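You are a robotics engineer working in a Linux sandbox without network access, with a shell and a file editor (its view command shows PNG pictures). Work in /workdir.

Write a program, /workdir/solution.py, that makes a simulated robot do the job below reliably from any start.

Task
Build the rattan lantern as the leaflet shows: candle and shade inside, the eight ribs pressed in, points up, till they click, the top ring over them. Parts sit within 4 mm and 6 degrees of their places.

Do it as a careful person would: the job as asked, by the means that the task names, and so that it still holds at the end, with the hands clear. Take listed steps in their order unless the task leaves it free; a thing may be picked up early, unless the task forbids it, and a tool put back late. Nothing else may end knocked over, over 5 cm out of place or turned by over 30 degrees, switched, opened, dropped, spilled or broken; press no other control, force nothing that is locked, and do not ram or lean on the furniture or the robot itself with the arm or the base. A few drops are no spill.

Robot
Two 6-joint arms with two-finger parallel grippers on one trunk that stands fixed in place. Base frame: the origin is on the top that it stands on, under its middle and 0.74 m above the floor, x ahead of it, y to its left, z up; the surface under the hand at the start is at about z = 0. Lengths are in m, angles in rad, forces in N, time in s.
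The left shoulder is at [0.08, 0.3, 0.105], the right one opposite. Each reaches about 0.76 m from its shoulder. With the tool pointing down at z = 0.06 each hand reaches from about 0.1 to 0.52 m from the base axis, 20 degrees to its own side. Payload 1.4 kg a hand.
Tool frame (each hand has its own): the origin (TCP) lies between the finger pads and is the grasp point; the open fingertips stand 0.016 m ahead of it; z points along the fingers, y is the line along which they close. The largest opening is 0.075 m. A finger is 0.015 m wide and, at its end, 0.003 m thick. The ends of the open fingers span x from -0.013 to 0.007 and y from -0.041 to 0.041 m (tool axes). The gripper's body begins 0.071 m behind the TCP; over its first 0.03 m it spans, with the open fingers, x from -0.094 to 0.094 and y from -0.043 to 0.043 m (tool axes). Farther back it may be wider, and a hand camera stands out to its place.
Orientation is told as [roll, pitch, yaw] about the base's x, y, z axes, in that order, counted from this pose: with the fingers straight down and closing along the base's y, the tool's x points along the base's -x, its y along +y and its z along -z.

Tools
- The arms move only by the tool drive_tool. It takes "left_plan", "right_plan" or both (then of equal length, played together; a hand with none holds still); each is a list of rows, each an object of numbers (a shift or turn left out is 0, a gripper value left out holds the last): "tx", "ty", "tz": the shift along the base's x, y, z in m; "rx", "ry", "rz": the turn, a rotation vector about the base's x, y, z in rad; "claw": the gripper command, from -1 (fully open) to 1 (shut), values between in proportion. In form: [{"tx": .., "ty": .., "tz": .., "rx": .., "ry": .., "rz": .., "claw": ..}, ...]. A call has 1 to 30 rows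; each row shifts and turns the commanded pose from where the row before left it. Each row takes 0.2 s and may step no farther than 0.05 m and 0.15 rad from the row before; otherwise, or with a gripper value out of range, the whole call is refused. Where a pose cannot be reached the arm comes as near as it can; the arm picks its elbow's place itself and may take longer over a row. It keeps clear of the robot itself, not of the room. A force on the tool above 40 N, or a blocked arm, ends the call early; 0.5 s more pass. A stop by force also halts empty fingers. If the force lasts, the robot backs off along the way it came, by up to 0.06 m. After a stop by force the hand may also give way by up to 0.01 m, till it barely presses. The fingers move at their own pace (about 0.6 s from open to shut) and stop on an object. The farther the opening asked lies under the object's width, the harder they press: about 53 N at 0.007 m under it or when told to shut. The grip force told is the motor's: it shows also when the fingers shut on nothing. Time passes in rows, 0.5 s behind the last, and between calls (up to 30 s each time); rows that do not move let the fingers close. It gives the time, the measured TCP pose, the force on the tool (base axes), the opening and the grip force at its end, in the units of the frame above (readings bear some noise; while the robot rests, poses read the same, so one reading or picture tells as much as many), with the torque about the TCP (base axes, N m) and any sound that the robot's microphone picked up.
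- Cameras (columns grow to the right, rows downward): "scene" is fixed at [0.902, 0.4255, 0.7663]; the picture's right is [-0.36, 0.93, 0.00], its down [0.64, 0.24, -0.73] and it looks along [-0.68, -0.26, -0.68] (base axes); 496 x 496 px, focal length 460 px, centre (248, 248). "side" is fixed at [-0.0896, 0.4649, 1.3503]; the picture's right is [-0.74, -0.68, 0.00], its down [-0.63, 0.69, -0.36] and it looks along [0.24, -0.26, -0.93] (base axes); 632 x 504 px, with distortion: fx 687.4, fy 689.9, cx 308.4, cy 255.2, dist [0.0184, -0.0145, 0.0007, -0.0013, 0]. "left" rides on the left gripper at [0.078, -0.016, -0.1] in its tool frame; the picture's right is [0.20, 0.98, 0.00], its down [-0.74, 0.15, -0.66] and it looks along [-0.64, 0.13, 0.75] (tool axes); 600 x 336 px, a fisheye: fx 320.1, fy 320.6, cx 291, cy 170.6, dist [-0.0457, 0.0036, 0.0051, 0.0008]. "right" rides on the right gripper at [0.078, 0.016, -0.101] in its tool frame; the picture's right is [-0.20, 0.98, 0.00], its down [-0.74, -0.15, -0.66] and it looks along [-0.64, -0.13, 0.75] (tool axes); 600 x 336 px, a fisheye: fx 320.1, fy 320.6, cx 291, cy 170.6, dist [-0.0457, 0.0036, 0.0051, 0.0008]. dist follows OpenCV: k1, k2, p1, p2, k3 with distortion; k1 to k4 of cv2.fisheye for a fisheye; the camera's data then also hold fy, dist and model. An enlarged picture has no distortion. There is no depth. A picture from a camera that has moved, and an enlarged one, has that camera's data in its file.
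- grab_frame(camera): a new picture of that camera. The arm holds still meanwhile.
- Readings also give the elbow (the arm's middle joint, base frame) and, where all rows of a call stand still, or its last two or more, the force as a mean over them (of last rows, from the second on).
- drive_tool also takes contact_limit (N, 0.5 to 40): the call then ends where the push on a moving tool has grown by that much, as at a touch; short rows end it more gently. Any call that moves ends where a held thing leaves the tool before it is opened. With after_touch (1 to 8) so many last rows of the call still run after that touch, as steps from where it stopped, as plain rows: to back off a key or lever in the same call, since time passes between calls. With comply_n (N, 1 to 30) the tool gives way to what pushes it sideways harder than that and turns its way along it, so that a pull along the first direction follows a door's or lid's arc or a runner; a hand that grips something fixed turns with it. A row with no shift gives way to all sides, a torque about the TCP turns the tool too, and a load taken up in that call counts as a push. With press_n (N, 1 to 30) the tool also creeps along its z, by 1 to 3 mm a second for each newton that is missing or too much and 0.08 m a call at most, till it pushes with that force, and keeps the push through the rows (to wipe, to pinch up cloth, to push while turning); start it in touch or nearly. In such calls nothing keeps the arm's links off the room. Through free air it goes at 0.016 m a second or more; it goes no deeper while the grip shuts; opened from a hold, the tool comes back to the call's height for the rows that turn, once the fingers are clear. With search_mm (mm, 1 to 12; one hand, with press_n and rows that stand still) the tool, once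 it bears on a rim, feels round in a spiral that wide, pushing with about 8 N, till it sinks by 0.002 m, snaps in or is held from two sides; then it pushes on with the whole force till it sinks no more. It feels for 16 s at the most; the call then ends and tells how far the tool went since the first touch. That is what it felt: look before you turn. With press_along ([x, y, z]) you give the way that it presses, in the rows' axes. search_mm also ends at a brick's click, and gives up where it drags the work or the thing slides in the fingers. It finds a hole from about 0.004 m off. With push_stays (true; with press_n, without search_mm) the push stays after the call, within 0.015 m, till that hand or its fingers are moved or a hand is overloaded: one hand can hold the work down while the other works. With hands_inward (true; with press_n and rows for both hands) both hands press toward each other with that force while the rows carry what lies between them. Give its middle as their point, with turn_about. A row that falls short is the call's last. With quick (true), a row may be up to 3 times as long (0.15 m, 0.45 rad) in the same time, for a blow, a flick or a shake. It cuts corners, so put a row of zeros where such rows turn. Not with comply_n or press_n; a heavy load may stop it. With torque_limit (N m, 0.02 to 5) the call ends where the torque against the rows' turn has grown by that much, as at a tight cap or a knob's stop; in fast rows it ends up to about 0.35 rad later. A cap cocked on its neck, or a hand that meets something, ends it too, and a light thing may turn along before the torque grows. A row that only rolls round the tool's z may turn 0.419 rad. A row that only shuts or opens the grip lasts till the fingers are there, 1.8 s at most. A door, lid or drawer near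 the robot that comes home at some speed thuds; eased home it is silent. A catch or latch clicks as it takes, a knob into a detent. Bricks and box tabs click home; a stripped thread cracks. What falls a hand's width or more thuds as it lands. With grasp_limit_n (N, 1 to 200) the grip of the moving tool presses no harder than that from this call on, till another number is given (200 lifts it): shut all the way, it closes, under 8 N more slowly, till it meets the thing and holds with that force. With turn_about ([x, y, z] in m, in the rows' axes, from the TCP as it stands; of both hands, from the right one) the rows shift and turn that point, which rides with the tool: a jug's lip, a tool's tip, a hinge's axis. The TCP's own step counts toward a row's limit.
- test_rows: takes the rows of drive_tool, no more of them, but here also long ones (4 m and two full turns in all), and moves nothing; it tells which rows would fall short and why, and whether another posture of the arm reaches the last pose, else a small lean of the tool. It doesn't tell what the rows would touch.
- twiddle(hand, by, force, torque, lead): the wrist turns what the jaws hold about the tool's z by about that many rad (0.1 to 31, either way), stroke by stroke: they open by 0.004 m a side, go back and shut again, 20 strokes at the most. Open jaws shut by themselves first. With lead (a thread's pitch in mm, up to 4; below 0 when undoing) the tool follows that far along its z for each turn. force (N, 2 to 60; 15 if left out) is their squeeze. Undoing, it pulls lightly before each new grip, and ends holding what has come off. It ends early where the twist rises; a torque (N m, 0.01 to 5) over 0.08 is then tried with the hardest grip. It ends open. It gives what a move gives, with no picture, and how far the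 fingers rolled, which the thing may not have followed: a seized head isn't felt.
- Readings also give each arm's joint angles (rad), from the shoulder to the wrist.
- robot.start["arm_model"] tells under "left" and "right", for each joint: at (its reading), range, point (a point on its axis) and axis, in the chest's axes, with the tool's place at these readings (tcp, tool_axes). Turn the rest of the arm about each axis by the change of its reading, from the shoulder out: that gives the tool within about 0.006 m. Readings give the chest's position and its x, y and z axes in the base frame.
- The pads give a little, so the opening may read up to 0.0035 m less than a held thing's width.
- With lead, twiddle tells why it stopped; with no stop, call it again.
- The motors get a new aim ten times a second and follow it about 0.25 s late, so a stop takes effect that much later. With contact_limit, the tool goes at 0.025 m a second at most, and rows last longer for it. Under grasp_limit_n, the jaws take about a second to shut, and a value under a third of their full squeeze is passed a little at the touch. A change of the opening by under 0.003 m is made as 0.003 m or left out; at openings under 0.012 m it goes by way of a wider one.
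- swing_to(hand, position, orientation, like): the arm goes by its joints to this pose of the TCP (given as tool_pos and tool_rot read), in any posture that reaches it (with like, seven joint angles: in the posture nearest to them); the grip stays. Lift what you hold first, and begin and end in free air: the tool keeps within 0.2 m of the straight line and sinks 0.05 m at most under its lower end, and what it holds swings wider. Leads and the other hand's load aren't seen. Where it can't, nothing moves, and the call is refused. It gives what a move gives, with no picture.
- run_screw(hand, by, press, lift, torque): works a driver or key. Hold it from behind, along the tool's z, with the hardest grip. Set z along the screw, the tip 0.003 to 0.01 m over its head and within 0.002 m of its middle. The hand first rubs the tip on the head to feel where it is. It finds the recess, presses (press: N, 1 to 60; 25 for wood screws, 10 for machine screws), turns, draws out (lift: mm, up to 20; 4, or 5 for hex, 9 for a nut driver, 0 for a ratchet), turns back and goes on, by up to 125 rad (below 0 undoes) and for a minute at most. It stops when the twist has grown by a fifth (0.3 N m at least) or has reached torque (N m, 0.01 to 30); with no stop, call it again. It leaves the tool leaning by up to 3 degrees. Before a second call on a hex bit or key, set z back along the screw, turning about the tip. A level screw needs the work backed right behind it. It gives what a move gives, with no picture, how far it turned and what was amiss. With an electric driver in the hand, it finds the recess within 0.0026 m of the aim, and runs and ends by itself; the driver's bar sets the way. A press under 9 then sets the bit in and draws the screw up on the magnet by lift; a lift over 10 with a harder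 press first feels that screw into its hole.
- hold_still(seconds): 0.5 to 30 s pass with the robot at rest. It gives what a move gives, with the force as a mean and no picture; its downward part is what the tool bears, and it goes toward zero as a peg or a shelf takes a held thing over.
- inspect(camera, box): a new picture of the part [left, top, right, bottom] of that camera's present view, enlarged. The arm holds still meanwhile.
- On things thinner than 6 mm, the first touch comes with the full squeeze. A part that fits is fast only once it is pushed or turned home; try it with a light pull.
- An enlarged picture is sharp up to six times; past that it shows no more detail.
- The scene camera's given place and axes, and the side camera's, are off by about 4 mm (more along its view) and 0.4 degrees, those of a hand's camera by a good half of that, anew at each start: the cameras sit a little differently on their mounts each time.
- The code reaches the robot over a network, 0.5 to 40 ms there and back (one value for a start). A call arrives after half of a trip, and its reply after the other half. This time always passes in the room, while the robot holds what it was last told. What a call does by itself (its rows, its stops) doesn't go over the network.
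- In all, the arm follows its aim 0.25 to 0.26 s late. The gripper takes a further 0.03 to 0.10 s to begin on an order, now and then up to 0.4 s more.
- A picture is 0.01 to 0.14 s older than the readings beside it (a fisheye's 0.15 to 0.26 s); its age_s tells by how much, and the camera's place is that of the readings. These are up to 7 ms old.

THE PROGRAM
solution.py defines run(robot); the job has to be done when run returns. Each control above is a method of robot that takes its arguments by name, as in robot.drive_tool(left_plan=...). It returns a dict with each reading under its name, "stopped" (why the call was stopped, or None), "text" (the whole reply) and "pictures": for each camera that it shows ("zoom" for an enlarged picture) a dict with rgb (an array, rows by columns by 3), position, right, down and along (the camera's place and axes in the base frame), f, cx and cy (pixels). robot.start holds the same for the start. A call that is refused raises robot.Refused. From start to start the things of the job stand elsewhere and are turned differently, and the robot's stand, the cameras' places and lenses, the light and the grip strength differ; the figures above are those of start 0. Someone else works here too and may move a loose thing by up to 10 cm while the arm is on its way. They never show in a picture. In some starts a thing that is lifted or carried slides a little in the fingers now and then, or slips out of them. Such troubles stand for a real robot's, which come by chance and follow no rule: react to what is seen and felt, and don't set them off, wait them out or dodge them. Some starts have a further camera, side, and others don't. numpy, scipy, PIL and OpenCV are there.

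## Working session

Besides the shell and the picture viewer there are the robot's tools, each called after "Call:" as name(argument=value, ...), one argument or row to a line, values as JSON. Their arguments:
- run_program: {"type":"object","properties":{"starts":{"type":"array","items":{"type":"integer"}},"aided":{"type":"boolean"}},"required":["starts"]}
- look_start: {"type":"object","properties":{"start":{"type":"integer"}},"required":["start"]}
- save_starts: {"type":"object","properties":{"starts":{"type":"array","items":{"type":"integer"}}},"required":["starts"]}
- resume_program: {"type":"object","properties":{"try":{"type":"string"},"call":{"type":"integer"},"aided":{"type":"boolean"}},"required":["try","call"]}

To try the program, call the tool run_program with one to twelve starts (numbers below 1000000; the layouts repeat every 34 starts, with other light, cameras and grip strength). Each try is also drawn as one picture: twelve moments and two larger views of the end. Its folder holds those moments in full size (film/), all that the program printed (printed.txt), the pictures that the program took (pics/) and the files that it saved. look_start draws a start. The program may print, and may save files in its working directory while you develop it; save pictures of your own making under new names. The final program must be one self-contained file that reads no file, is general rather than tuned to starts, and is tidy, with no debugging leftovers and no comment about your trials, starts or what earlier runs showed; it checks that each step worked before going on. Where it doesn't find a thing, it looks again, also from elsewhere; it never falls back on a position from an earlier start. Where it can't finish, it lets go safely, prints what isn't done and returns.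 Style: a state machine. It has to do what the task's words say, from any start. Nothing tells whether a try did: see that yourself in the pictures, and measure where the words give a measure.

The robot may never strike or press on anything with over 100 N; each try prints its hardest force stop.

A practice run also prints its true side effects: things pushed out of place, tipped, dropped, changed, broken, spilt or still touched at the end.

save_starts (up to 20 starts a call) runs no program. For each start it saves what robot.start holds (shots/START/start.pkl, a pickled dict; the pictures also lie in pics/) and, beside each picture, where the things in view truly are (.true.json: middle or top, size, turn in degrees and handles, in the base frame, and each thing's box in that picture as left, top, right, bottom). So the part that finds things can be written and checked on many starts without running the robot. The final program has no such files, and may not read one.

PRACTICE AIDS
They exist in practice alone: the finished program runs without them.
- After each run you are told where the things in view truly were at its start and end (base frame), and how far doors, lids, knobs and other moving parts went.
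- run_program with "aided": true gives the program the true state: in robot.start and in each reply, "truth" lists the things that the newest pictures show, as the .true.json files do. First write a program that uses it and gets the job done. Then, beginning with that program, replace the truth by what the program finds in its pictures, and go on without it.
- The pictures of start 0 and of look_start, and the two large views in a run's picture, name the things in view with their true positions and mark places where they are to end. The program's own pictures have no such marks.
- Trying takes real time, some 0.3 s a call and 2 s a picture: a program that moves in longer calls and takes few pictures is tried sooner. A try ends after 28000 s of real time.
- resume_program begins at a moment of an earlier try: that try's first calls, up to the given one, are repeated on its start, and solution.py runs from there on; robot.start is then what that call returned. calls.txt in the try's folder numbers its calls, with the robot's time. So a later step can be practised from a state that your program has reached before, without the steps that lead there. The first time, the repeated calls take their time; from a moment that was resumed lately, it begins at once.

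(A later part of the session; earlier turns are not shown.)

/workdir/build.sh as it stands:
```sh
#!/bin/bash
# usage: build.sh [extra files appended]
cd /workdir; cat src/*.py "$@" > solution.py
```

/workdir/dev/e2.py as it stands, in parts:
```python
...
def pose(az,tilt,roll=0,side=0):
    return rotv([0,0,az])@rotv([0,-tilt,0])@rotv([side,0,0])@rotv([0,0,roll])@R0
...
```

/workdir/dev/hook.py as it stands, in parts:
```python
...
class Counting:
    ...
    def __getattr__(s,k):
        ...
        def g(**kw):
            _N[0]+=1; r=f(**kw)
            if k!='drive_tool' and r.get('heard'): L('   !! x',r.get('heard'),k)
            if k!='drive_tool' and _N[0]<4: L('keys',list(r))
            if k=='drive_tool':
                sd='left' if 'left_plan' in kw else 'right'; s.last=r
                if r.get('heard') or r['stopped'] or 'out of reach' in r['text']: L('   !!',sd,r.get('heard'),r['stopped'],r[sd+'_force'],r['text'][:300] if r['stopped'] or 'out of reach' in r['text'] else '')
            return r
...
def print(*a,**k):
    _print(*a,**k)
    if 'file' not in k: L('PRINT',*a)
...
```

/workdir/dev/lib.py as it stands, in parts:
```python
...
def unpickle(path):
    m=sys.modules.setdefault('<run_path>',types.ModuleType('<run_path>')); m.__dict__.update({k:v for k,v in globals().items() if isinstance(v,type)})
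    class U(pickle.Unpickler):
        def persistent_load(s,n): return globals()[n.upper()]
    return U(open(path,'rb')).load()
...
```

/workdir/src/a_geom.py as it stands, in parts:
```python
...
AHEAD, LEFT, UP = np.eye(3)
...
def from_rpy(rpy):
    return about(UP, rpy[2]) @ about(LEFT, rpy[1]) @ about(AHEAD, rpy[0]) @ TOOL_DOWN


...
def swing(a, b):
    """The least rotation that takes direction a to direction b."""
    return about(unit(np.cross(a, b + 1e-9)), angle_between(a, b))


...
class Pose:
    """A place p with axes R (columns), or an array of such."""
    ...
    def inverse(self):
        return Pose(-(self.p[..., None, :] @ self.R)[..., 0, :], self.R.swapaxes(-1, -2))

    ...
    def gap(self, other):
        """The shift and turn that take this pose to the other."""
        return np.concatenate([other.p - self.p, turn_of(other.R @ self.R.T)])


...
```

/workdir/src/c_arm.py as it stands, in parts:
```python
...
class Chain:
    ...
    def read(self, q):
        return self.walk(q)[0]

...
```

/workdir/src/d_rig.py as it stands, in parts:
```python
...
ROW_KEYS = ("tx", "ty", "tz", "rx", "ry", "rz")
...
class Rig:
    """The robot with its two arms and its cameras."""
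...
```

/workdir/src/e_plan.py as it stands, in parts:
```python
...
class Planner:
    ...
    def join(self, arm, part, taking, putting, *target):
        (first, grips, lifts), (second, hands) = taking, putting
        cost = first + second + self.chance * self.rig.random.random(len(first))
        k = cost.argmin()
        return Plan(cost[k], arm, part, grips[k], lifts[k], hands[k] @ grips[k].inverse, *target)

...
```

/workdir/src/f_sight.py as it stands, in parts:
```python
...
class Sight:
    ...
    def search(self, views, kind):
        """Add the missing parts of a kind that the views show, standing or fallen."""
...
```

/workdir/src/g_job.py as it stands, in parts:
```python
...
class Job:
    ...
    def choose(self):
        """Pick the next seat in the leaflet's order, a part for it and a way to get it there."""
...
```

```bash
cd /workdir && cat src/g_job.py; cat dev/t10.py dev/mock.py dev/lib.py
```

```text
# ---------------------------------------------------------------- the job

PRESS_FORCES = (5, 10, 13, 16, 19, 23, 27)
MOST_SETBACKS = 11


class Job:
    """The state machine. Each state is a method that returns the next, or None at the end."""

    def __init__(self, robot):
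        self.rig = Rig(robot)
        self.sight = Sight(self.rig)
        self.plan = self.held = self.focus = None
        self.setbacks = self.clicks = 0
        self.mishaps = Trouble, robot.Refused, ValueError

    @property
    def world(self):
        return self.sight.world

    def run(self, state):
        while state is not None:
            try:
                state = state()
            except self.mishaps as mishap:
                state = self.setback(f"{state.__name__}: {mishap}", self.recover)

    def setback(self, text, remedy):
        """Count a step that failed or went aside; give the remedy while there is still patience."""
        print(text)
        self.setbacks += 1
        return remedy if self.setbacks <= MOST_SETBACKS else self.give_up

    # What is in the hand

    def in_hand(self):
        """The held part as it should now be."""
        part = self.plan.part
        part.pose = self.plan.arm.hand @ self.held
        return part

    def hold(self, held):
        self.held = held
        self.plan.arm.load = NO_LOAD if held is None else self.plan.part.kind.balls(held)

    def grip_is_right(self):
        width = METHODS[self.plan.part.kind].width
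        return max(width - 0.005, 0.001) < self.plan.arm.width < width + 0.006

    def check_grip(self):
        if not self.grip_is_right():
            raise Trouble(f"the {self.plan.part.kind.name} is not in the fingers")

    def is_holding(self):
        return self.held is not None and self.grip_is_right()

    def has_clicked(self):
        return self.plan.part.kind is RIB and self.rig.clicks > self.clicks

    def loosen(self, shift, tilt):
        """Allow that the held part may have shifted and swung about the fingers by so much."""
        part = self.in_hand()
        play = spread_of(shift, shift, tilt, tilt * (part.kind is RING))
        part.doubt = part.doubt + carried_to(play, self.plan.arm.hand.p, part.pose.p)

    def hand_for(self, shift):
        return self.plan.goal.shifted(shift) @ self.held.inverse

    def working_space(self):
        """The arm at the first stop and at the goal."""
        plan = self.plan
        hand = plan.goal @ plan.grip
        shifts = plan.stops[0], 0.05 * UP, 0
        return [plan.arm.solid(hand.shifted(shift), plan.arm.load) for shift in shifts]

    def travel(self, goal, opening=None):
        """Take the working arm to the goal; the other makes way if need be."""
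        arm, other = self.plan.arm, self.plan.arm.other
        space = [arm.solid(hand, arm.load) for hand in (arm.hand, goal)]
        crowded = other.clearance(other.hand, space[1:]) < 0.04
        if crowded or not arm.travel(goal, self.sight.obstacles(), opening):
            self.sight.park(other, space)
            if not arm.travel(goal, self.sight.obstacles(), opening):
                raise Trouble(f"the {arm.side} arm has no free way")

    def miss(self, stop, sure):
        """Measure the held part: how far it is from a stop sideways, and how far it is turned."""
        plan, part = self.plan, self.in_hand()
        fit = self.sight.measure(part, plan.seat, plan.arm.other, self.working_space(), sure)
        self.check_grip()
        if fit is None:
            raise Trouble(f"the {part.kind.name} in the hand is not made out")
        part.doubt = fit.doubt
        self.hold(plan.arm.hand.inverse @ fit.pose)
        gap = fit.pose.gap(plan.goal.shifted(stop))
        return norm(gap[:2]), norm(gap[3:])

    def come_down_to(self, stop):
        """Reach a stop from above, so that the joints' play lies as it will further down."""
        self.plan.arm.move(self.hand_for(stop + 0.005 * UP), self.hand_for(stop), step=0.008)
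        self.loosen(0.0005, 0.003)

    def descend(self, beside):
        """Lower the held part stage by stage, mending the aim anew where it pushes a rib out of its
        click; tell whether it got down."""
        plan = self.plan
        for height in METHODS[plan.part.kind].stages:
            for _ in range(3):
                plan.arm.move(self.hand_for(beside + height * UP), step=0.004, touching=height < 0.006)
                if (self.in_hand().pose.p - plan.goal.p)[2] > max(height, 0) + 0.004:
                    return False
                if self.rig.clicks >= self.clicks:
                    break
        return True

    def let_go(self):
        """Open the fingers and draw them off upward, as far as the arm reaches."""
        arm, method = self.plan.arm, METHODS[self.plan.part.kind]
        self.in_hand()
        self.hold(None)
        arm.grip(min(method.width + 0.016, OPEN_WIDTH))
        raised = arm.hand.shifted(np.outer([0.05, 0.04, 0.03], UP))
        arm.move(raised[np.argmax(arm.linkage.inverse(raised)[1] > [0.05, 0.05, -9])], step=0.015)

    def put_down(self):
        plan = self.plan
        plan.arm.move(self.hand_for(0.01 * UP), self.hand_for(-0.001 * UP), step=0.008, touching=True)
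        self.let_go()
        plan.part.pose = plan.goal
        plan.part.doubt = spread_of(0.005, 0.001, 0.05, plan.part.kind.spin / 3)
        self.world.loose.append(plan.part)

    def back_out(self, seats):
        """Raise the held part to its first stop, and plan anew for the first of these seats that will do."""
        plan, arm = self.plan, self.plan.arm
        height = (self.in_hand().pose.p - plan.goal.p)[2]
        if height < plan.stops[0][2]:
            arm.move(arm.hand.shifted((plan.stops[0][2] - height) * UP), step=0.01)
        self.loosen(0.003, 0.05)
        plans = (replan(self.world, self.rig, arm, plan.part, self.held.inverse, seat) for seat in seats)
        self.plan = next(filter(None, plans), plan)

    # States

    def begin(self):
        for arm in self.rig.arms.values():
            arm.rise()
        if self.world is None:
            self.sight.find_base()
        return self.calibrate

    def calibrate(self):
        self.sight.calibrate()
        return self.survey

    def survey(self):
        self.sight.survey(self.focus, self.world.open_seats[0].kind)
        return self.choose

    def choose(self):
        """Pick the next seat in the leaflet's order, a part for it and a way to get it there."""
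        world = self.world
        if not world.open_seats:
            return self.finish
        kind = world.open_seats[0].kind
        parts = [part for part in world.loose if part.kind is kind]
        if not parts:
            return self.survey
        parts = [part for part in parts if norm((part.middle - world.base.p)[:2]) < BASE_RADIUS + 0.04] or parts
        if kind is RIB and not any(part.kind is RIB for part in world.built) and not self.setbacks:
            rank_seats(world, self.rig)
        seat = max((seat for seat in world.open_seats if seat.kind is kind),
                   key=lambda seat: any(enters(part, seat) for part in parts))
        parts = [part for part in parts if enters(part, seat)] or parts
        planner = Planner(world, self.rig, parts, seat, self.setbacks / 2)
        self.plan = planner.direct(parts) or planner.indirect()
        if self.plan is None:
            raise Trouble(f"no arm can take the {kind.name} as it lies")
        self.focus, self.clicks = self.plan.part.middle * [1, 1, 0], self.rig.clicks
        return self.approach

    def approach(self):
        """Look whether the part is still there, go before it, and look again."""
        plan, arm, part = self.plan, self.plan.arm, self.plan.part
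        hand = part.pose @ plan.grip
        space = [arm.solid(one) for one in (hand, lifted(part.pose, hand, plan.lift))]
        if arm.other.clearance(arm.other.hand, space) < 0.04:
            self.sight.park(arm.other, space)
        seen = self.sight.face(arm, part, (hand @ APPROACH @ arm.chain.mount).p)
        if seen:
            self.sight.refind(arm, part, first=True)
        self.travel(part.pose @ plan.grip @ APPROACH, METHODS[part.kind].opening)
        self.sight.glance(part)
        for look in range(3):
            if self.sight.refind(arm, part, first=not (seen or look)) < 0.006:
                return self.grasp
            arm.move(part.pose @ plan.grip @ APPROACH)
        raise Trouble(f"the {part.kind.name}'s place is unsure")

    def grasp(self):
        plan, arm, part = self.plan, self.plan.arm, self.plan.part
        hand = part.pose @ plan.grip
        arm.move(hand @ APPROACH, hand @ Pose([0, 0, -0.025]))
        arm.move(hand, step=0.01, touching=True)
        self.world.loose.remove(part)
        taken = arm.hand.inverse @ part.pose
        arm.grip(0)
        self.check_grip()
        self.hold(taken.shifted((plan.grip.inverse.p - taken.p) * LEFT))
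        if part.kind is RIB and plan.seat and enters(part, plan.seat) and self.setbacks % 3:
            pose = self.in_hand().pose
            plan.goal = Pose(pose.p + (plan.goal.p - pose.p) * UP, pose.R)
            return self.press
        part.doubt = spread_of()
        self.loosen(0.003, 0.05)
        arm.move(lifted(part.pose, hand, 0.03), lifted(part.pose, hand, plan.lift), step=0.015)
        return self.carry

    def carry(self):
        self.check_grip()
        self.travel(self.hand_for(self.plan.stops[0]))
        self.check_grip()
        if self.plan.seat is None:
            return self.lay_aside
        self.sight.post(self.plan.arm.other, self.plan.seat, self.working_space())
        return self.align

    def align(self):
        """Go by the stops to just over the seat, mending the aim by what the cameras see."""
        plan, slack = self.plan, METHODS[self.plan.part.kind].slack
        for k, stop in enumerate(plan.stops):
            last = k == len(plan.stops) - 1
            for attempt in range(4):
                if k or attempt:
                    self.come_down_to(stop)
                off, turned = self.miss(stop, slack / 2 if last else 0.0015)
                if off < (slack if last else 0.012) and turned < (0.025 if last else 0.12):
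                    break
        return self.insert

    def insert(self):
        """Lower the part into its guide; if it stands on the edge, lift it and line it up anew."""
        plan, kind = self.plan, self.plan.part.kind
        method = METHODS[kind]
        for attempt in range(8):
            if self.descend((attempt > 1) * 0.8 * method.slack * heading(2.4 * attempt)):
                return self.press if kind is RIB else self.release
            self.come_down_to(plan.stops[-1])
            self.loosen(0.001, 0.03)
            for _ in range(3):
                if self.miss(plan.stops[-1], method.slack / 2)[0] < method.slack:
                    break
                self.come_down_to(plan.stops[-1])
        raise Trouble(f"the {kind.name} does not go in")

    def press(self):
        self.plan.arm.press(self.hand_for(0), PRESS_FORCES, self.has_clicked)
        return self.release

    def release(self):
        self.let_go()
        return self.check

    def check(self):
        """A rib has clicked, or the part is seen to sit in its place; if not, it counts as loose again."""
        plan, part, world = self.plan, self.plan.part, self.world
        if not self.has_clicked():
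            part.pose, part.doubt = plan.goal, spread_of(0.002, 0.002, 0.02, 0.02 * (part.kind is RING))
            fit = self.sight.measure(part, plan.seat, plan.arm.other, [], 0.0012)
            if fit is None:
                raise Trouble(f"the {part.kind.name} is not seen in its place")
            part.pose, part.doubt = fit.pose, fit.doubt
            off = part.middle - plan.seat.middle
            if norm(off) > 0.0035 or off[2] > METHODS[part.kind].proud or part.pose.tilt > rad(4):
                world.loose.append(part)
                return self.setback(f"check: the {part.kind.name} is {norm(off) * 1000:.0f} mm off", self.choose)
        world.built.append(plan.seat if part.kind is RIB else part)
        world.open_seats.remove(plan.seat)
        self.setbacks, self.clicks = 0, self.rig.clicks
        return self.choose

    def lay_aside(self):
        self.put_down()
        return self.setback(f"The {self.plan.part.kind.name} is laid down, to be taken anew.", self.choose)

    def recover(self):
        """With a part in hand try again or lay it aside; without, clear the view and look round."""
        if self.plan is not None and self.has_clicked():
            return self.check if self.held is None else self.release
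        if self.is_holding():
            self.back_out([self.plan.seat, None] if self.setbacks % 3 else [None])
            return self.carry
        if self.plan is not None:
            self.focus = self.plan.arm.hand.p * [1, 1, 0]
            self.hold(None)
            self.plan.arm.grip(max(self.plan.arm.width, METHODS[self.plan.part.kind].opening))
        for arm in self.rig.arms.values():
            arm.rise()
        if not self.sight.surveyed and self.plan is None:
            return self.begin
        for arm in self.rig.arms.values():
            self.sight.park(arm)
        return self.survey

    def finish(self):
        for arm in self.rig.arms.values():
            self.sight.park(arm)
        print("The lantern is built.")

    def give_up(self):
        """Put down what is held, take the hands away and tell what is left to do."""
        if self.is_holding() and not self.has_clicked():
            with suppress(*self.mishaps):
                self.back_out([None])
                self.travel(self.hand_for(self.plan.stops[0]))
                self.put_down()
        if self.held is not None:
            with suppress(*self.mishaps):
                self.plan.arm.touch_down()
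                self.let_go()
        for arm in self.rig.arms.values():
            with suppress(*self.mishaps):
                arm.rise()
                self.sight.park(arm)
        left = [seat.kind.name for seat in self.world.open_seats] if self.world else ["all of it"]
        print("Not done:", ", ".join(left) or "drawing the hands back")


def run(robot):
    job = Job(robot)
    job.run(job.begin)
exec(open('/workdir/dev/lib.py').read())
VERB=int(os.environ.get('V',0)); KINDS=[globals()[k.upper()] for k in os.environ.get('K','candle shade rib ring').split()]
def mid(kind,p): return p.at(.0375*UP) if kind is CANDLE else kind.middle(p)
fp=Sight.try_guess; LOG=[]
def f2(s,views,part,g):
    f=fp(s,views,part,g); LOG.append((part,f)); return f
Sight.try_guess=f2
cd=Volume.candidates; CAND=[]
def c2(s,*a,**k):
    r=cd(s,*a,**k); CAND.append((s.kind,r)); return r
Volume.candidates=c2
for f in sys.argv[1:]:
    n=int(f.split('start')[1].split('/')[0])%34; T=truth_of(n); vs,W0=unpickle(f); vs=[revive(v) for v in vs if not(os.environ.get('NOSIDE') and v.name=='side')]
    W=World(W0.base); S=Sight(None); S.world=W; off=np.r_[W.base.p[:2]-T['base']['centre'][:2],0]; t=time.time(); out=[]; LOG.clear(); CAND.clear()
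    truth={CANDLE:[T['candle']],SHADE:[T['shade']],RING:[T['ring']],RIB:T['ribs']}
    def err(kind,p): return min(norm(mid(kind,p)-off-x['centre']) for x in truth[kind])*1e3
    for kind in KINDS:
        S.search(vs,kind); ps=[p for p in W.loose if p.kind is kind]
        fs=[(err(kind,f.pose),getattr(f,os.environ.get('P','proof'))) for p,f in LOG if p.kind is kind]
        cs=[(err(kind,p),m) for k,r in CAND if k is kind for m,p in r]
        good=[s for e,s in fs if e<12]; bad=[s for e,s in fs if e>=12]
        out.append(f"{kind.name} {len(ps)} e{max([err(kind,p.pose) for p in ps],default=-1):.0f} t{np.degrees(max([p.pose.tilt for p in ps],default=0)):.0f} s{min(good,default=0):.2f}/{max(bad,default=0):.2f} m{min([m for e,m in cs if e<15][:len(truth[kind])],default=0):.2f}/{max([m for e,m in cs if e>=15],default=0):.2f}")
        if VERB:
            print([(round(e),round(float(m),2)) for e,m in cs][:14]); print([(round(e),round(float(s),2)) for e,s in fs])
    print(f.split('/')[1][:12],len(vs),' | '.join(out),f'{time.time()-t:.0f}s',flush=True)
exec(open('/workdir/dev/lib.py').read())
class FakeRobot:
    Refused=KeyError
    def __init__(s,n): s.start=start_of(n)
def fake(n):
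    J=Job(FakeRobot(n)); T=truth_of(n); W=J.sight.world=World(Pose([*T['base']['centre'][:2],BOARD])); J.sight.surveyed=True
    def add(kind,c,z0,axis=UP): W.loose.append(Part(kind,Pose(np.array(c)-z0*axis,swing(UP,axis))))
    c=np.array(T['candle']['centre']); add(CANDLE,c+[0,0,.001],.0375,UP if c[2]>.03 else heading(rad(float(os.environ.get('HEAD',180)))))
    add(SHADE,T['shade']['centre'],.0525); add(RING,T['ring']['centre'],.008)
    for r in T['ribs']: add(RIB,r['centre'],.0745)
    W.note_racks(); return J
def put(arm,hand): arm.q=arm.angles_for(hand)
if __name__=='__main__':
  for n in map(int,sys.argv[1:]):
    J=fake(n); W=J.world; print('==',n); k=0
    while W.open_seats and k<16 and len(W.built)<int(os.environ.get('N',11)):
        t=time.time(); k+=1
        try: J.choose()
        except Trouble as e: print(e); break
        P=J.plan; kind=P.part.kind
        a=P.arm; part=P.part; h=part.pose@P.grip; g=P.goal@P.grip; t1=time.time()
        put(a.other,a.other.rests()[0]); a.other.width=0; a.width=METHODS[kind].width
        put(a,lifted(part.pose,h,P.lift)); a.load=kind.balls(P.grip.inverse); W.loose.remove(part)
        way=a.route(g.shifted(P.stops[0]),W.obstacles()+[TABLE]); a.load=NO_LOAD
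        print(f'{kind.name:6s}{a.side[0]} c{P.cost:.1f} from',np.round((part.pose.p-W.base.p)[:2],2),f'hole {np.degrees(bearing(P.goal.p-W.base.p)):4.0f} lean {180-np.degrees(P.grip.tilt):.0f} lift {P.lift} q5,6',np.degrees(a.linkage.inverse(h)[0][4:]).round()-[90,0],np.degrees(a.linkage.inverse(g)[0][4:]).round()-[90,0],
          f'gap {1e3*a.clearance(h,W.obstacles(part),METHODS[kind].opening):.0f} {1e3*a.clearance(g,W.obstacles(part),a.width+.012):.0f} vias',None if way is None else len(way),f't {t1-t:.1f} {time.time()-t1:.1f}','' if P.seat else f'ASIDE {P.goal.p} {P.goal.z}')
        if P.seat: W.open_seats.remove(P.seat); W.built.append(P.seat)
        else: part.pose=P.goal; W.loose.append(part)
import glob,pickle,json,sys,time,os
for _f in sorted(glob.glob('/workdir/src/*.py')): exec(compile(open(_f).read(),_f,'exec'))
np.set_printoptions(precision=2,suppress=True,linewidth=200)
def draw(fit,k=0,size=400):
    v=fit.views[k]; im=v.rgb.copy()
    for t in fit.traces():
        if t.index==k:
            for u in t.uv: cv2.circle(im,tuple(int(a) for a in np.round(u*8)),10,(0,255,255),-1,cv2.LINE_AA,3)
    im=cv2.resize(im,(size,int(size*im.shape[0]/im.shape[1])),interpolation=cv2.INTER_AREA)
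    cv2.putText(im,f'{v.name} {fit.seen[k]:.0f}/{fit.expected[k]}',(3,14),0,.5,(255,255,0),1)
    return im
def sheet(ims,n=4,name='/workdir/v/a.png'):
    h=max(i.shape[0] for i in ims); w=max(i.shape[1] for i in ims)
    ims=[np.pad(i,((0,h-i.shape[0]),(0,w-i.shape[1]),(0,0))) for i in ims]
    while len(ims)%n: ims.append(np.zeros_like(ims[0]))
    cv2.imwrite(name,np.vstack([np.hstack(ims[i:i+n]) for i in range(0,len(ims),n)])[...,::-1])
def load_pic(png):
    j=json.load(open(png[:-4]+'.json')); j['rgb']=cv2.imread(png)[...,::-1].copy(); return j
def tune(items,dims,its=6,width=.0015,fix=()):
    """items: (view,pose,shape(dims)->fn,free 'eye'|'part',hidden) ; joint fit of dims"""
    names=list(dims); d=dict(dims); items=[list(i) for i in items]
    for it in range(its):
        n=len(names); H=np.eye(n)*1e4; b=np.zeros(n); back=[]; stats={}
        for I in items:
            views,pose,shape,free,hid=I; A=[];D=[];r=[];w=[]
            for v in views:
                es=shape(d)(pose,v.pose.p); ds=[shape({**d,k:d[k]+1e-6})(pose,v.pose.p) for k in names]
                for ei,e in enumerate(es):
                    keep=v.lens.inside(v.project(e.points),8)
                    if hid is not None: keep&=~hid(e.points,v.pose.p)
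                    if keep.sum()<3 or any(len(x[ei].points)!=len(keep) for x in ds): continue
                    e=e.only(keep); t=Trace(0,v,e,v.pose,lever_of(e.points,pose.p))
                    o,c=t.offsets(width if it<3 else width/2)
                    A.append(np.einsum('ni,nij->nj',t.normal,t.J)/t.scale)
                    D.append(np.stack([((v.project(x[ei].points[keep])-t.uv)*t.normal).sum(1)/t.scale/1e-6 for x in ds],1))
                    r.append(o); w.append((c>.1)/(1+(o/(width/3 if it<3 else .0003))**2)**2/.0002**2); stats.setdefault(ei,[]).append(o[c>.1])
            A,D,r,w=map(np.concatenate,(A,D,r,w)); Hi=np.linalg.inv((A.T*w)@A+np.eye(6)*1e2); C=(A.T*w)@D
            H+=(D.T*w)@D-C.T@Hi@C; b+=(D.T*w)@r-C.T@Hi@((A.T*w)@r); back.append((Hi,C,(A.T*w)@r))
        for k in fix: H[names.index(k),names.index(k)]+=1e16
        s=np.linalg.solve(H,b)
        for k,x in zip(names,s): d[k]+=x
        for I,(Hi,C,g) in zip(items,back): I[1]=I[1].nudged(Hi@(g-C@s))
    print({k:(round(float(d[k])*1e3,2),round(1e3*float(x),2)) for k,x in zip(names,np.sqrt(np.diag(np.linalg.inv(H))))})
    print('mad',{k:round(1e3*float(np.median(np.abs(np.concatenate(v)))),2) for k,v in stats.items()})
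    return d,items
def truth_of(n):
    T={}; ribs={}
    for f in sorted(glob.glob(f'/workdir/shots/{n}/pics/*.true.json')):
        for t in json.load(open(f))['things']:
            if t['name']=='cane rib': ribs[tuple(t['centre'])]=t
            else: T[t['name'].split()[-1]]=t
    T['ribs']=list(ribs.values()); return T
def start_of(n): return pickle.load(open(f'/workdir/shots/{n}/start.pkl','rb'))
STARTS=sorted(int(x) for x in os.listdir('/workdir/shots'))
import types
def unpickle(path):
    m=sys.modules.setdefault('<run_path>',types.ModuleType('<run_path>')); m.__dict__.update({k:v for k,v in globals().items() if isinstance(v,type)})
    class U(pickle.Unpickler):
        def persistent_load(s,n): return globals()[n.upper()]
    return U(open(path,'rb')).load()
def revive(v):
    if v.log is None: v.log=np.log(cv2.GaussianBlur(v.rgb.astype(np.float32),(0,0),0.6)+8)
    return v
def crops(fit,c,R=.06,S=150):
    ims=[]; tr=fit.traces()
    for k,v in enumerate(fit.views):
        if not fit.expected[k]: continue
        uv=v.project(c); r=R*v.lens.f[0]/norm(c-v.pose.p); g=S/2/r; M=np.array([[g,0,S/2-uv[0]*g],[0,g,S/2-uv[1]*g]]); a=cv2.warpAffine(v.rgb,M,(S,S))
        for t in tr:
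            if t.index==k:
                for u in t.uv: cv2.circle(a,tuple(int(8*x) for x in M@np.r_[u,1]),5,(0,255,255),-1,cv2.LINE_AA,3)
        cv2.putText(a,f'{v.name[:2]} {fit.seen[k]:.0f}/{fit.expected[k]}',(3,12),0,.4,(255,255,0),1); ims.append(a)
    return ims
```

```bash
cd /workdir && ls runs/021_start42 | grep -v '^f[0-9]' | head -40; sed -n 1,200p runs/021_start42/log.txt | cut -c1-420 | tail -n 70 | head -50
```

```text
calls.txt
film
film.png
log.txt
pics
printed.txt
solution.py
st_29_survey.pkl
st_62_choose.pkl
views_62.pkl
[ 106 c62]    f21 candle 0.27 le12/74 le27/73 at [618.5, -722.7, 31.4] d [6.4, -1.8, 10.2] tilt [-56.6, 7.5] sd [3.0, 4.7, 3.1, 79.5]
[ 108 c62]    f22 candle 0.35 le17/47 le15/47 at [554.6, -727.8, 41.1] d [0.4, -6.4, 15.0] tilt [57.2, -0.5] sd [2.9, 5.3, 3.2, 80.0]
[ 109 c62]    f23 candle 0.31 le14/47 at [129.1, -708.6, 23.6] d [5.3, 4.9, -6.6] tilt [56.4, -9.5] sd [3.4, 5.7, 4.6, 79.4]
[ 110 c62]    f24 candle 0.19 le13/72 at [178.4, -716.3, 24.2] d [-3.0, 3.3, -8.6] tilt [-57.2, 3.4] sd [3.4, 5.2, 4.5, 79.4]
[ 124 c62]    cand shade [(0.41, [299, 484, 5], 3), (0.23, [286, 173, -3], 1), (0.22, [293, 534, 3], 5), (0.19, [340, 154, 0], 1)]
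[ 135 c62]    f25 shade 0.76 le97/126 le102/117 le98/125 le103/123 le77/101 le82/96 le93/122 ri11/13 ri74/122 sc88/126 si46/80 at [302.8, 484.7, 10.2] d [3.5, 1.1, 4.7] tilt [0.4, -0.4] sd [0.6, 0.5, 0.5, 3.3]
[ 142 c62]    f26 shade 0.11 le12/105 le13/113 le14/109 le12/113 le3/20 le2/32 ri15/86 ri3/102 sc5/102 si10/96 at [287.8, 169.0, 3.3] d [1.8, -4.1, 6.6] tilt [0.2, 6.0] sd [1.0, 1.1, 0.8, 9.6]
[ 149 c62]    f27 shade 0.18 le18/126 le12/78 le14/126 le19/88 le13/122 le22/124 le9/123 ri9/20 ri49/126 sc13/125 si14/62 at [293.6, 530.6, -5.4] d [0.4, -3.6, -8.8] tilt [1.2, -1.3] sd [1.0, 0.8, 0.7, 5.9]
[ 170 c62]    cand rib [(0.53, [365, -204, 5], 1), (0.52, [276, -39, 6], 1), (0.52, [364, -40, 4], 0), (0.51, [272, -98, 4], 4), (0.51, [365, -95, 8], 1), (0.49, [283, -204, 4], 2), (0.46, [363, -151, 1], 1), (0.45, [280, -148, 3], 1), (0.18, [389, -111, -4], 1), (0.14, [310, -187, 2], 1), (0.13, [351, -167, 17], 1)]
[ 176 c62]    f28 rib 0.67 le45/66 le26/29 ri33/62 ri38/64 ri32/42 sc49/64 si37/65 at [364.1, -206.4, 10.0] d [-0.6, -2.7, 5.4] tilt [-0.2, 0.3] sd [0.6, 0.6, 0.5, 4.4]
[ 180 c62]    f29 rib 0.65 le18/29 le6/7 le28/36 le33/66 le15/17 ri26/49 ri27/51 ri32/35 ri48/59 sc51/63 si23/63 at [277.9, -41.4, 10.1] d [1.8, -2.4, 4.2] tilt [0.1, 0.4] sd [0.5, 0.5, 0.4, 3.6]
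[ 187 c62]    f30 rib 0.68 le47/64 le25/46 le42/65 le21/26 le16/17 ri29/64 ri31/54 ri33/39 ri19/26 sc35/45 si38/49 at [363.2, -41.7, 8.3] d [-0.6, -1.5, 4.1] tilt [-0.2, 0.3] sd [0.5, 0.5, 0.5, 3.2]
[ 193 c62]    f31 rib 0.63 le5/5 le28/48 le13/32 le8/8 ri37/61 ri26/60 ri32/44 ri48/59 sc40/45 si28/63 at [279.1, -93.6, 7.3] d [6.6, 4.4, 2.9] tilt [-0.3, -0.6] sd [0.7, 0.6, 0.5, 3.6]
[ 197 c62]    f32 rib 0.62 le34/59 le11/20 le26/31 le7/7 ri33/61 ri24/47 ri16/16 ri18/18 sc35/65 si36/65 at [364.0, -96.2, 10.0] d [-0.8, -1.4, 2.5] tilt [-0.1, 0.3] sd [0.5, 0.5, 0.4, 4.1]
[ 201 c62]    f33 rib 0.70 le33/38 le56/66 le4/18 ri35/61 ri42/63 ri43/64 sc37/45 si29/44 at [278.3, -206.6, 9.4] d [-4.2, -3.0, 5.1] tilt [-0.0, 0.8] sd [0.7, 0.8, 0.5, 4.7]
[ 204 c62]    f34 rib 0.64 le30/38 le17/26 ri32/63 ri32/54 ri13/19 sc29/45 si44/65 at [362.8, -151.8, 9.7] d [-0.7, -0.8, 9.2] tilt [0.3, 0.2] sd [0.6, 0.6, 0.4, 4.4]
[ 206 c62]    f35 rib 0.64 le34/57 ri34/55 ri26/56 ri20/30 sc37/43 si39/56 at [280.6, -147.5, 5.4] d [0.2, 0.6, 2.1] tilt [-0.6, -0.9] sd [0.7, 0.9, 0.5, 5.4]
[ 210 c62]    cand ring [(0.41, [362, 329, 9], 0), (0.21, [178, 659, 0], 1), (0.2, [276, 640, 1], 1), (0.19, [210, 700, -1], 0)]
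[ 213 c62]    f36 ring 0.68 le116/186 le75/101 le62/88 le114/184 le123/180 le116/155 le30/36 ri105/146 ri119/184 sc110/182 si119/171 at [360.6, 327.0, 8.6] d [-1.6, -1.8, -0.4] tilt [-0.0, -0.0] sd [0.3, 0.3, 0.3, 2.5]
[ 217 c62]    f37 ring 0.05 le9/185 le6/185 le9/112 le3/172 le4/179 le1/164 ri18/123 ri4/158 sc4/73 si1/6 at [179.4, 654.0, 5.7] d [1.8, -4.6, 5.5] tilt [-0.3, -9.1] sd [0.9, 1.4, 1.0, 10.5]
[ 217 c62] STATE choose 
[ 217 c62]   plan c1.7 left part [161.7, 439.7, 22.3] lean 60 lift 0.08 goal [0.0, 0.0, 21.5] seat True q [31.0, -33.0, 160.0, -8.0, 91.0, 1.0]
[ 217 c62] STATE approach candle left w3.4
[ 226 c63]    tr l True to [42.7, 471.3, 69.7] err [1.0, -0.3, 1.6]
[ 227 c64]    f38 candle 0.80 le56/70 at [162.9, 438.5, 25.0] d [1.2, -1.2, 2.7] tilt [-57.3, 2.0] sd [0.6, 0.4, 0.4, 79.6]
[ 227 c64]    f39 candle 0.81 le57/70 at [162.9, 438.5, 25.0] d [1.2, -1.2, 2.7] tilt [-57.3, 2.0] sd [0.6, 0.4, 0.4, 85.0]
[ 227 c64]   refind True 3.2
[ 229 c65]    tr l True to [89.6, 438.7, 90.1] err [-1.5, 0.6, 1.3]
[ 230 c67]    f40 shade 0.81 sc108/125 si55/77 at [302.7, 484.9, 9.1] d [-0.1, 0.2, -1.1] tilt [0.1, -0.0] sd [0.5, 0.4, 0.4, 3.4]
[ 231 c68]    f41 candle 0.73 le54/74 at [162.6, 436.6, 25.2] d [-0.3, -1.9, 0.2] tilt [-57.3, 1.6] sd [0.4, 0.4, 0.7, 80.0]
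[ 231 c68]    f42 candle 0.68 le50/74 at [162.6, 436.4, 24.0] d [-0.3, -2.1, -0.9] tilt [-57.2, 1.7] sd [0.4, 0.4, 0.8, 85.1]
[ 231 c68]   refind False 2.2
[ 231 c68] STATE grasp candle left w74.6
[ 232 c69]    !! left None None [-4.2, 1.3, 6.7] t: 196.6
left_tool_pos: [0.0959, 0.457, 0.0681]
left_tool_rot: [-0.114, 0.527, 3.095]
left_force: [-4.2, 1.3, 6.7]
left_torque: [-0.29, 0.19, -0.18]
left_grip_width: 0.0743
left_grip_force: 0.0
left_joint angles: [-2.11, -0.264, 0.0, 2.477, 1.138, 1.072, 0.96]
left_elbow: [0.085, 0.258, 0.36]
left h
[ 232 c69] PRINT grasp: the left arm stopped: out of reach
[ 232 c69] STATE recover candle left w74.3
[ 232 c70] PRINT recover: a pose is out of the left arm's reach
[ 232 c70] STATE recover candle left w74.3
[ 232 c71] PRINT recover: a pose is out of the left arm's reach
[ 232 c71] STATE recover candle left w74.3
[ 233 c72] PRINT recover: a pose is out of the left arm's reach
```

View /workdir/runs/021_start42/film.png

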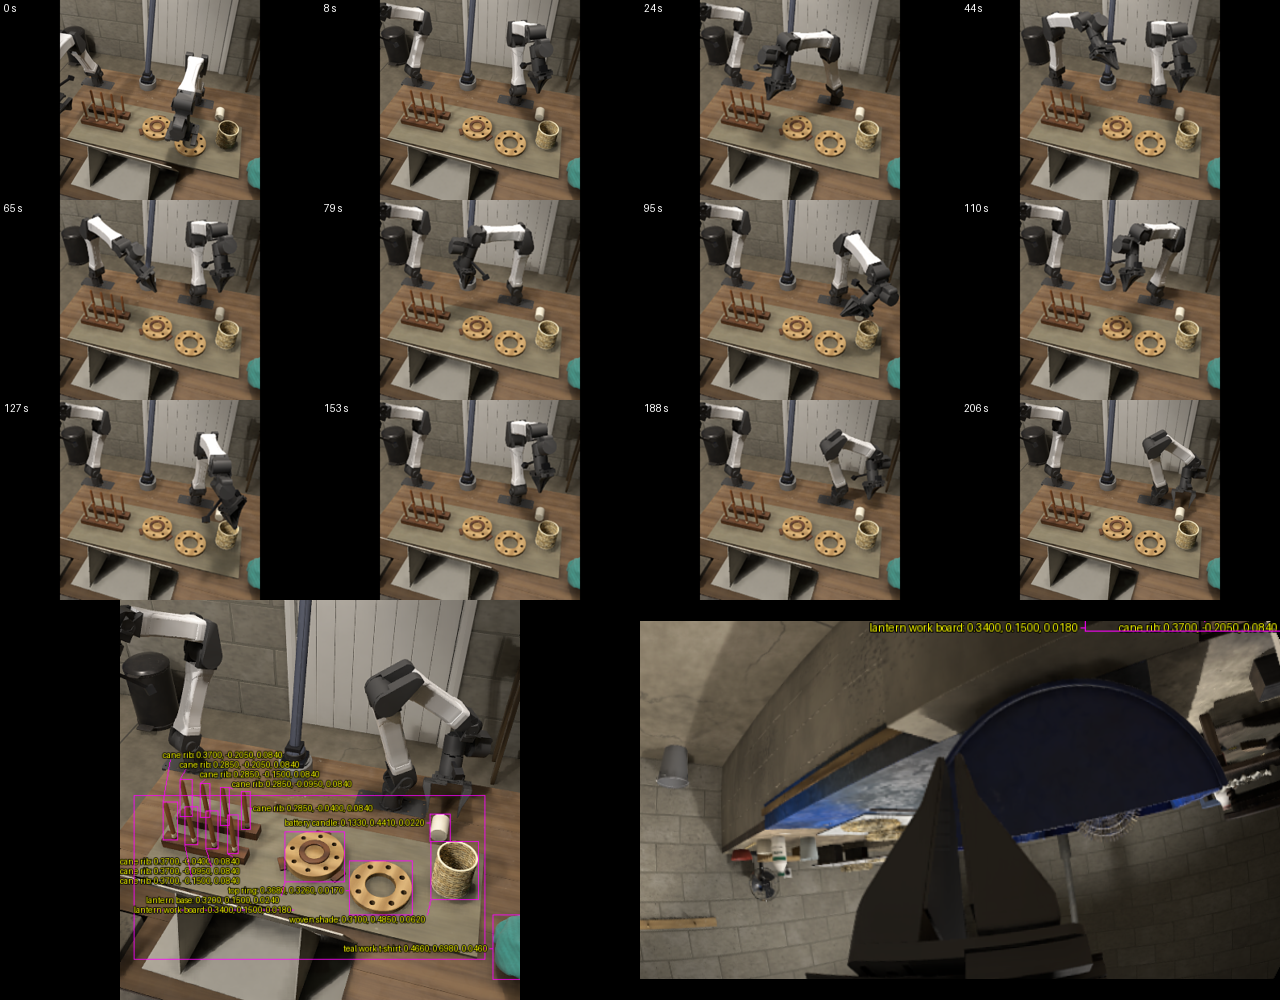

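```bash
cd /workdir && sed -n 60,72p runs/021_start42/calls.txt | cut -c1-900; python3 - <<'E'
exec(open('/workdir/dev/lib.py').read())
job,n,name=unpickle('runs/021_start42/st_62_choose.pkl')
a=job.rig.arms['left']
print(np.degrees(a.linkage.limits), a.linkage.links, a.linkage.tool.p, a.foot)
st=job.choose()
P=job.plan
h=P.part.pose@P.grip
for t in np.linspace(-0.075,0,4):
    hh=h@Pose([0,0,t]); q,room=a.linkage.inverse(hh); print(hh.p, np.degrees(q),room, (hh@a.linkage.tool.inverse).p-a.foot)
print(h.R)
E
```

```text
60 153.1 s drive_tool
61 153.1 s grab_frame
62 153.1 s grab_frame
63 187.9 s drive_tool
64 187.9 s inspect
65 194.5 s drive_tool
66 194.5 s inspect
67 194.5 s inspect
68 194.9 s inspect
69 196.6 s drive_tool
70 197.3 s drive_tool
71 198.1 s drive_tool
72 198.8 s drive_toolTraceback (most recent call last):
  File "<stdin>", line 2, in <module>
  File "<string>", line 60, in unpickle
AttributeError: Can't get attribute 'Refused' on <module '__main__' from '<stdin>'>
```

```bash
cd /workdir && cat >> dev/lib.py <<'E'
class Refused(Exception): pass
E
cat > dev/t15.py <<'E'
exec(open('/workdir/dev/lib.py').read())
job,n,name=unpickle('runs/021_start42/st_62_choose.pkl')
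a=job.rig.arms['left']
print(np.degrees(a.linkage.limits), a.linkage.links, a.linkage.tool.p, a.foot)
st=job.choose()
P=job.plan
h=P.part.pose@P.grip
for t in np.linspace(-0.075,0,4):
    hh=h@Pose([0,0,t]); q,room=a.linkage.inverse(hh); print(hh.p*1e3, np.degrees(q),room, ((hh@a.linkage.tool.inverse).p-a.foot)*1e3)
print(h.R)
E
python3 dev/t15.py
```

```text
[[-148.  173.]
 [ -88.  118.]
 [   2.  175.]
 [ -88.   88.]
 [   2.  178.]
 [-118.  118.]] [0.11+0.02j 0.26-0.j   0.25-0.06j 0.07+0.j  ] [ 0.04 -0.    0.17] [0.06 0.3  0.  ]
[ 88.05 439.1   87.07] [-124.19  -15.57  137.8    75.     64.89   50.46] 0.22689233742319437 [-93.49 137.62 208.85]
[100.6  439.51  65.45] [-120.39  -15.69  142.99   68.18   63.82   54.51] 0.34599021889080883 [-80.95 138.04 187.23]
[113.14 439.93  43.83] [-116.29  -15.09  147.89   60.68   62.8    58.95] 0.4731157370839698 [-68.41 138.45 165.61]
[125.68 440.34  22.21] [-111.91  -13.6   152.49   52.35   61.86   63.78] 0.3928634969362883 [-55.87 138.87 143.98]
[[ 0.86 -0.02  0.5 ]
 [-0.03 -1.    0.02]
 [ 0.5  -0.03 -0.86]]
```

```bash
cd /workdir && sed -i "s/r\['text'\]\[:300\] if/r['text'][r['text'].find('_elbow'):][:900] if/" dev/hook.py && cat > dev/opt.py <<'E'
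_OPT.update(RESUME='/workdir/runs/021_start42/st_62_choose.pkl',STOP=lambda s,n:n in('recover','carry'))
E
./build.sh dev/hook.py; ls runs | tail -5
```

```text
021_start52
021_start53
021_start62
021_start63
021_start64
```

Call:
resume_program(
  try="021_start42",
  call=62,
)

```text
start 42: the program ran to its end; ended at 167 s after 7 calls; force stops 0; side effects: none; picture: runs/022_start42/film.png
truly, at the start (base frame, m): battery candle middle [0.133, 0.441, 0.022], turned 89.0 degrees; woven shade middle [0.31, 0.485, 0.062], turned -90.0 degrees; top ring middle [0.368, 0.326, 0.017], turned 171.0 degrees; cane rib middle [0.285, -0.04, 0.084], turned -90.0 degrees; cane rib middle [0.285, -0.095, 0.084], turned -90.0 degrees; cane rib middle [0.285, -0.15, 0.084], turned -90.0 degrees; cane rib middle [0.285, -0.205, 0.084], turned -90.0 degrees; cane rib middle [0.37, -0.04, 0.084], turned -90.0 degrees; cane rib middle [0.37, -0.095, 0.084], turned -90.0 degrees; cane rib middle [0.37, -0.15, 0.084], turned -90.0 degrees; cane rib middle [0.37, -0.205, 0.084], turned -90.0 degrees; lantern base middle [0.32, 0.15, 0.024], turned -90.0 degrees; lantern work board middle [0.34, 0.15, 0.018], turned -90.0 degrees; leaflet middle [0.613, 0.094, 0.133], turned -92.0 degrees; teal work t-shirt middle [0.466, 0.698, 0.046], its own corners (two of the hem, then the upper outer ends) [[0.509, 0.797, 0.002], [0.49, 0.765, 0.002], [0.426, 0.795, 0.031], [0.44, 0.794, 0.004]], the middle of its top edge [0.445, 0.64, 0.079], 12% lying open
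truly, at the end (base frame, m): battery candle middle [0.133, 0.441, 0.022], turned 89.0 degrees; woven shade middle [0.31, 0.485, 0.062], turned -90.0 degrees; top ring middle [0.368, 0.326, 0.017], turned 171.0 degrees; cane rib middle [0.285, -0.04, 0.084], turned -90.0 degrees; cane rib middle [0.285, -0.095, 0.084], turned -90.0 degrees; cane rib middle [0.285, -0.15, 0.084], turned -90.0 degrees; cane rib middle [0.285, -0.205, 0.084], turned -90.0 degrees; cane rib middle [0.37, -0.04, 0.084], turned -90.0 degrees; cane rib middle [0.37, -0.095, 0.084], turned -90.0 degrees; cane rib middle [0.37, -0.15, 0.084], turned -90.0 degrees; cane rib middle [0.37, -0.205, 0.084], turned -90.0 degrees; lantern base middle [0.32, 0.15, 0.024], turned -90.0 degrees; lantern work board middle [0.34, 0.15, 0.018], turned -90.0 degrees; teal work t-shirt middle [0.466, 0.698, 0.046], its own corners (two of the hem, then the upper outer ends) [[0.509, 0.797, 0.002], [0.49, 0.765, 0.002], [0.426, 0.795, 0.031], [0.44, 0.794, 0.004]], the middle of its top edge [0.445, 0.64, 0.079], 12% lying open
grasp: the left arm stopped: out of reach
stopped
48 s, 69 calls
```

```bash
cd /workdir && cat runs/022_start42/log.txt | cut -c1-700
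```

```text
[  40 c62] STATE choose 
[  40 c62]   plan c1.7 left part [161.7, 439.7, 22.3] lean 60 lift 0.08 goal [0.0, 0.0, 21.5] seat True q [31.0, -33.0, 160.0, -8.0, 91.0, 1.0]
[  40 c62] STATE approach candle left w3.4
[  42 c63]    tr l True to [42.7, 471.3, 69.7] err [0.5, -0.4, 1.2]
[  43 c64]    f1 candle 0.85 le59/70 at [162.8, 438.5, 25.3] d [1.1, -1.2, 3.0] tilt [-57.3, 2.3] sd [0.6, 0.4, 0.4, 79.4]
[  43 c64]    f2 candle 0.87 le60/70 at [162.9, 438.4, 25.3] d [1.2, -1.3, 3.0] tilt [-57.2, 2.3] sd [0.6, 0.4, 0.4, 84.9]
[  43 c64]   refind True 3.3
[  45 c65]    tr l True to [89.2, 439.1, 90.1] err [-1.6, 0.4, 2.2]
[  46 c67]    f3 shade 0.81 sc109/125 si53/76 at [302.6, 484.9, 9.2] d [-0.1, 0.2, -1.0] tilt [0.1, -0.0] sd [0.5, 0.4, 0.4, 3.3]
[  47 c68]    f4 candle 0.72 le53/74 at [162.4, 436.7, 25.5] d [-0.4, -1.8, 0.2] tilt [-57.3, 1.6] sd [0.4, 0.4, 0.7, 79.7]
[  47 c68]    f5 candle 0.77 le57/74 at [162.1, 436.6, 25.2] d [-0.7, -1.9, -0.1] tilt [-57.3, 1.6] sd [0.4, 0.4, 0.7, 84.9]
[  47 c68]   refind False 2.2
[  47 c68] STATE grasp candle left w74.8
[  48 c69]    !! left None None [-5.5, 0.4, 8.6] _elbow: [0.085, 0.2592, 0.36]
left hand out of reach, approached as far as the arm can: row 4 (row 4: the arm would meet the robot's body; short by 0.014 m and 0.0 rad)
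right_tool_pos: [0.2566, -0.4115, 0.2836]
right_tool_rot: [-0.056, -0.676, -0.45]
right_force: [0.0, -0.4, 0.0]
right_torque: [0.03, -0.02, 0.01]
right_grip_width: 0.0042
right_grip_force: 0.0
right_joint angles: [-0.487, -0.431, 0.0, 1.587, 1.309, 1.604, -0.028]
right_elbow: [-0.0199, -0.2581, 0.345]
left joints allow a turn about the tool's z of: [1.222, -0.349]
chest position: [0.0001, 0.0, 0.1051]
chest axes: [[1.0, 0.0, 0.0], [0.0, 1.0, 0.0], [0.0, 0.0, 1.0]]
[  48 c69] PRINT grasp: the left arm stopped: out of reach
[  48 c69] STATE recover candle left w74.5
[  48 c69] PRINT stopped
[  48 c69] PRINT 48 s, 69 calls
```

```bash
cd /workdir && ls runs/022_start42/film runs/022_start42/pics | head -40; python3 - <<'E'
import cv2,glob,numpy as np
fs=sorted(glob.glob('/workdir/runs/021_start42/pics/*side.png'))+sorted(glob.glob('/workdir/runs/021_start42/pics/*scene.png'))
print(fs)
a=cv2.imread(fs[1]); b=cv2.imread(fs[-1])
cv2.imwrite('/workdir/v/a.png',np.hstack([cv2.resize(a,(878,700)),cv2.resize(b,(700,700))]))
E
```

```text
runs/022_start42/film:
00_0s.png
01_13s.png
02_32s.png
03_44s.png
04_65s.png
05_79s.png
06_85s.png
07_102s.png
08_117s.png
09_135s.png
10_153s.png
11_167s.png

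runs/022_start42/pics:
082_side.json
082_side.png
084_zoom.json
084_zoom.png
087_zoom.json
087_zoom.png
088_zoom.json
088_zoom.png
089_zoom.json
089_zoom.png
['/workdir/runs/021_start42/pics/000_side.png', '/workdir/runs/021_start42/pics/081_side.png', '/workdir/runs/021_start42/pics/000_scene.png', '/workdir/runs/021_start42/pics/006_scene.png', '/workdir/runs/021_start42/pics/080_scene.png']
```

View /workdir/v/a.png

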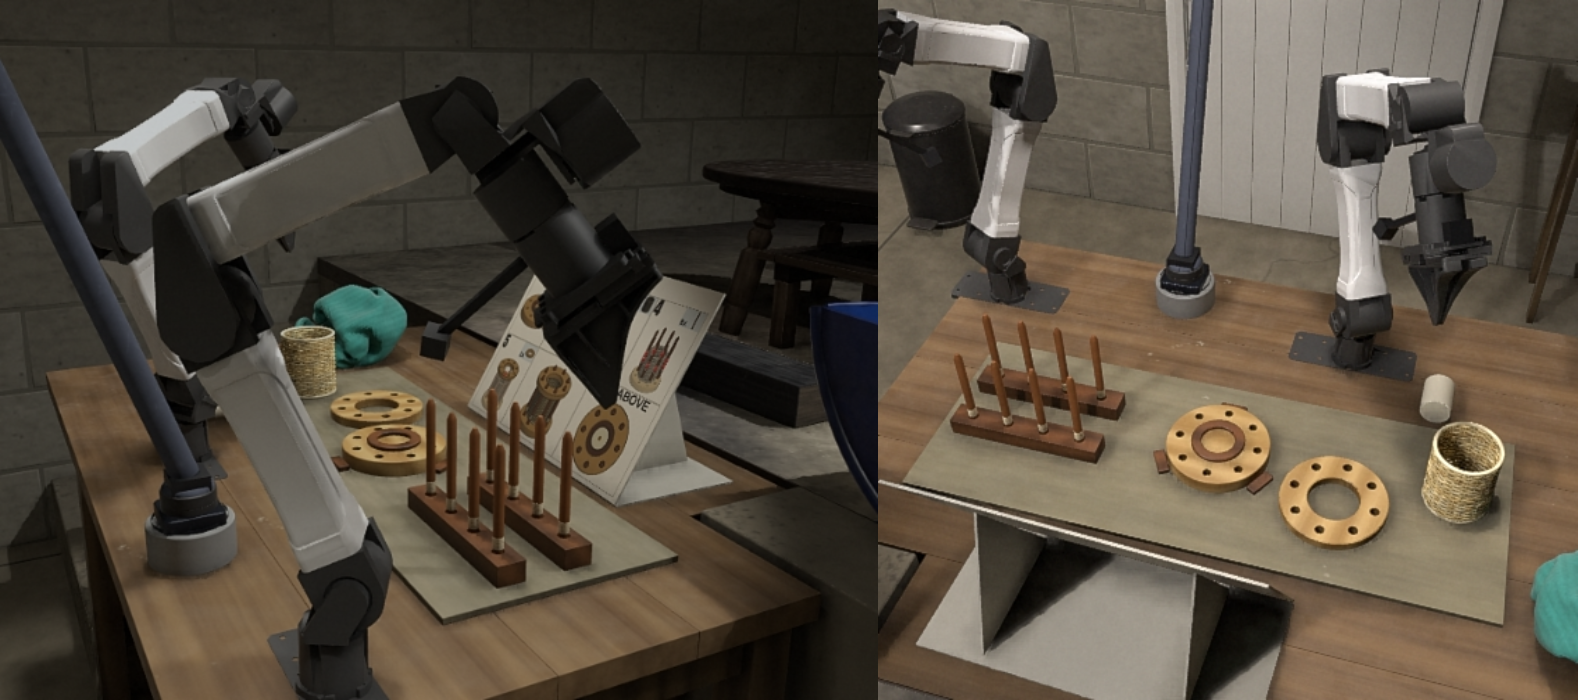

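```bash
cd /workdir && cat > dev/probe.py <<'E'

import re,pickle
def run(robot):
    rig=Rig(robot) if 'arm_model' in robot.start and 'left' in robot.start['pictures'] else None
    r=robot.hold_still(seconds=0.5)
    cur=Pose(r['left_tool_pos'],from_rpy(r['left_tool_rot'])); print(cur.p,r['left_grip_width'])
    out=[]; rnd=np.random.default_rng(0)
    for name,R in ('plan',cur.R),('vert',swing(cur.z,-UP)@cur.R):
        for x in np.arange(0.02,0.2,0.03):
            line=[]
            for y in np.arange(0.40,0.53,0.02):
                top=Pose([x,y,0.14],R); rows=[dict(zip(ROW_KEYS,map(float,cur.gap(top))))]+[dict(tz=-0.005)]*26
                t=robot.test_rows(left_plan=rows)['text']; m=re.search(r'row (\d+)',t)
                out.append((name,x,y,R,t))
                line.append(f"{140-5*(int(m.group(1))-1):4d}{'b' if 'body' in t else 'j'}" if m else '   ok')
            print(name,round(x,2),' '.join(line))
    print(out[0][-1][:600]); print(out[16][-1][:600])
    pickle.dump(out,open('probe.pkl','wb'))
E
./build.sh dev/probe.py
```

```text
(no output)
```

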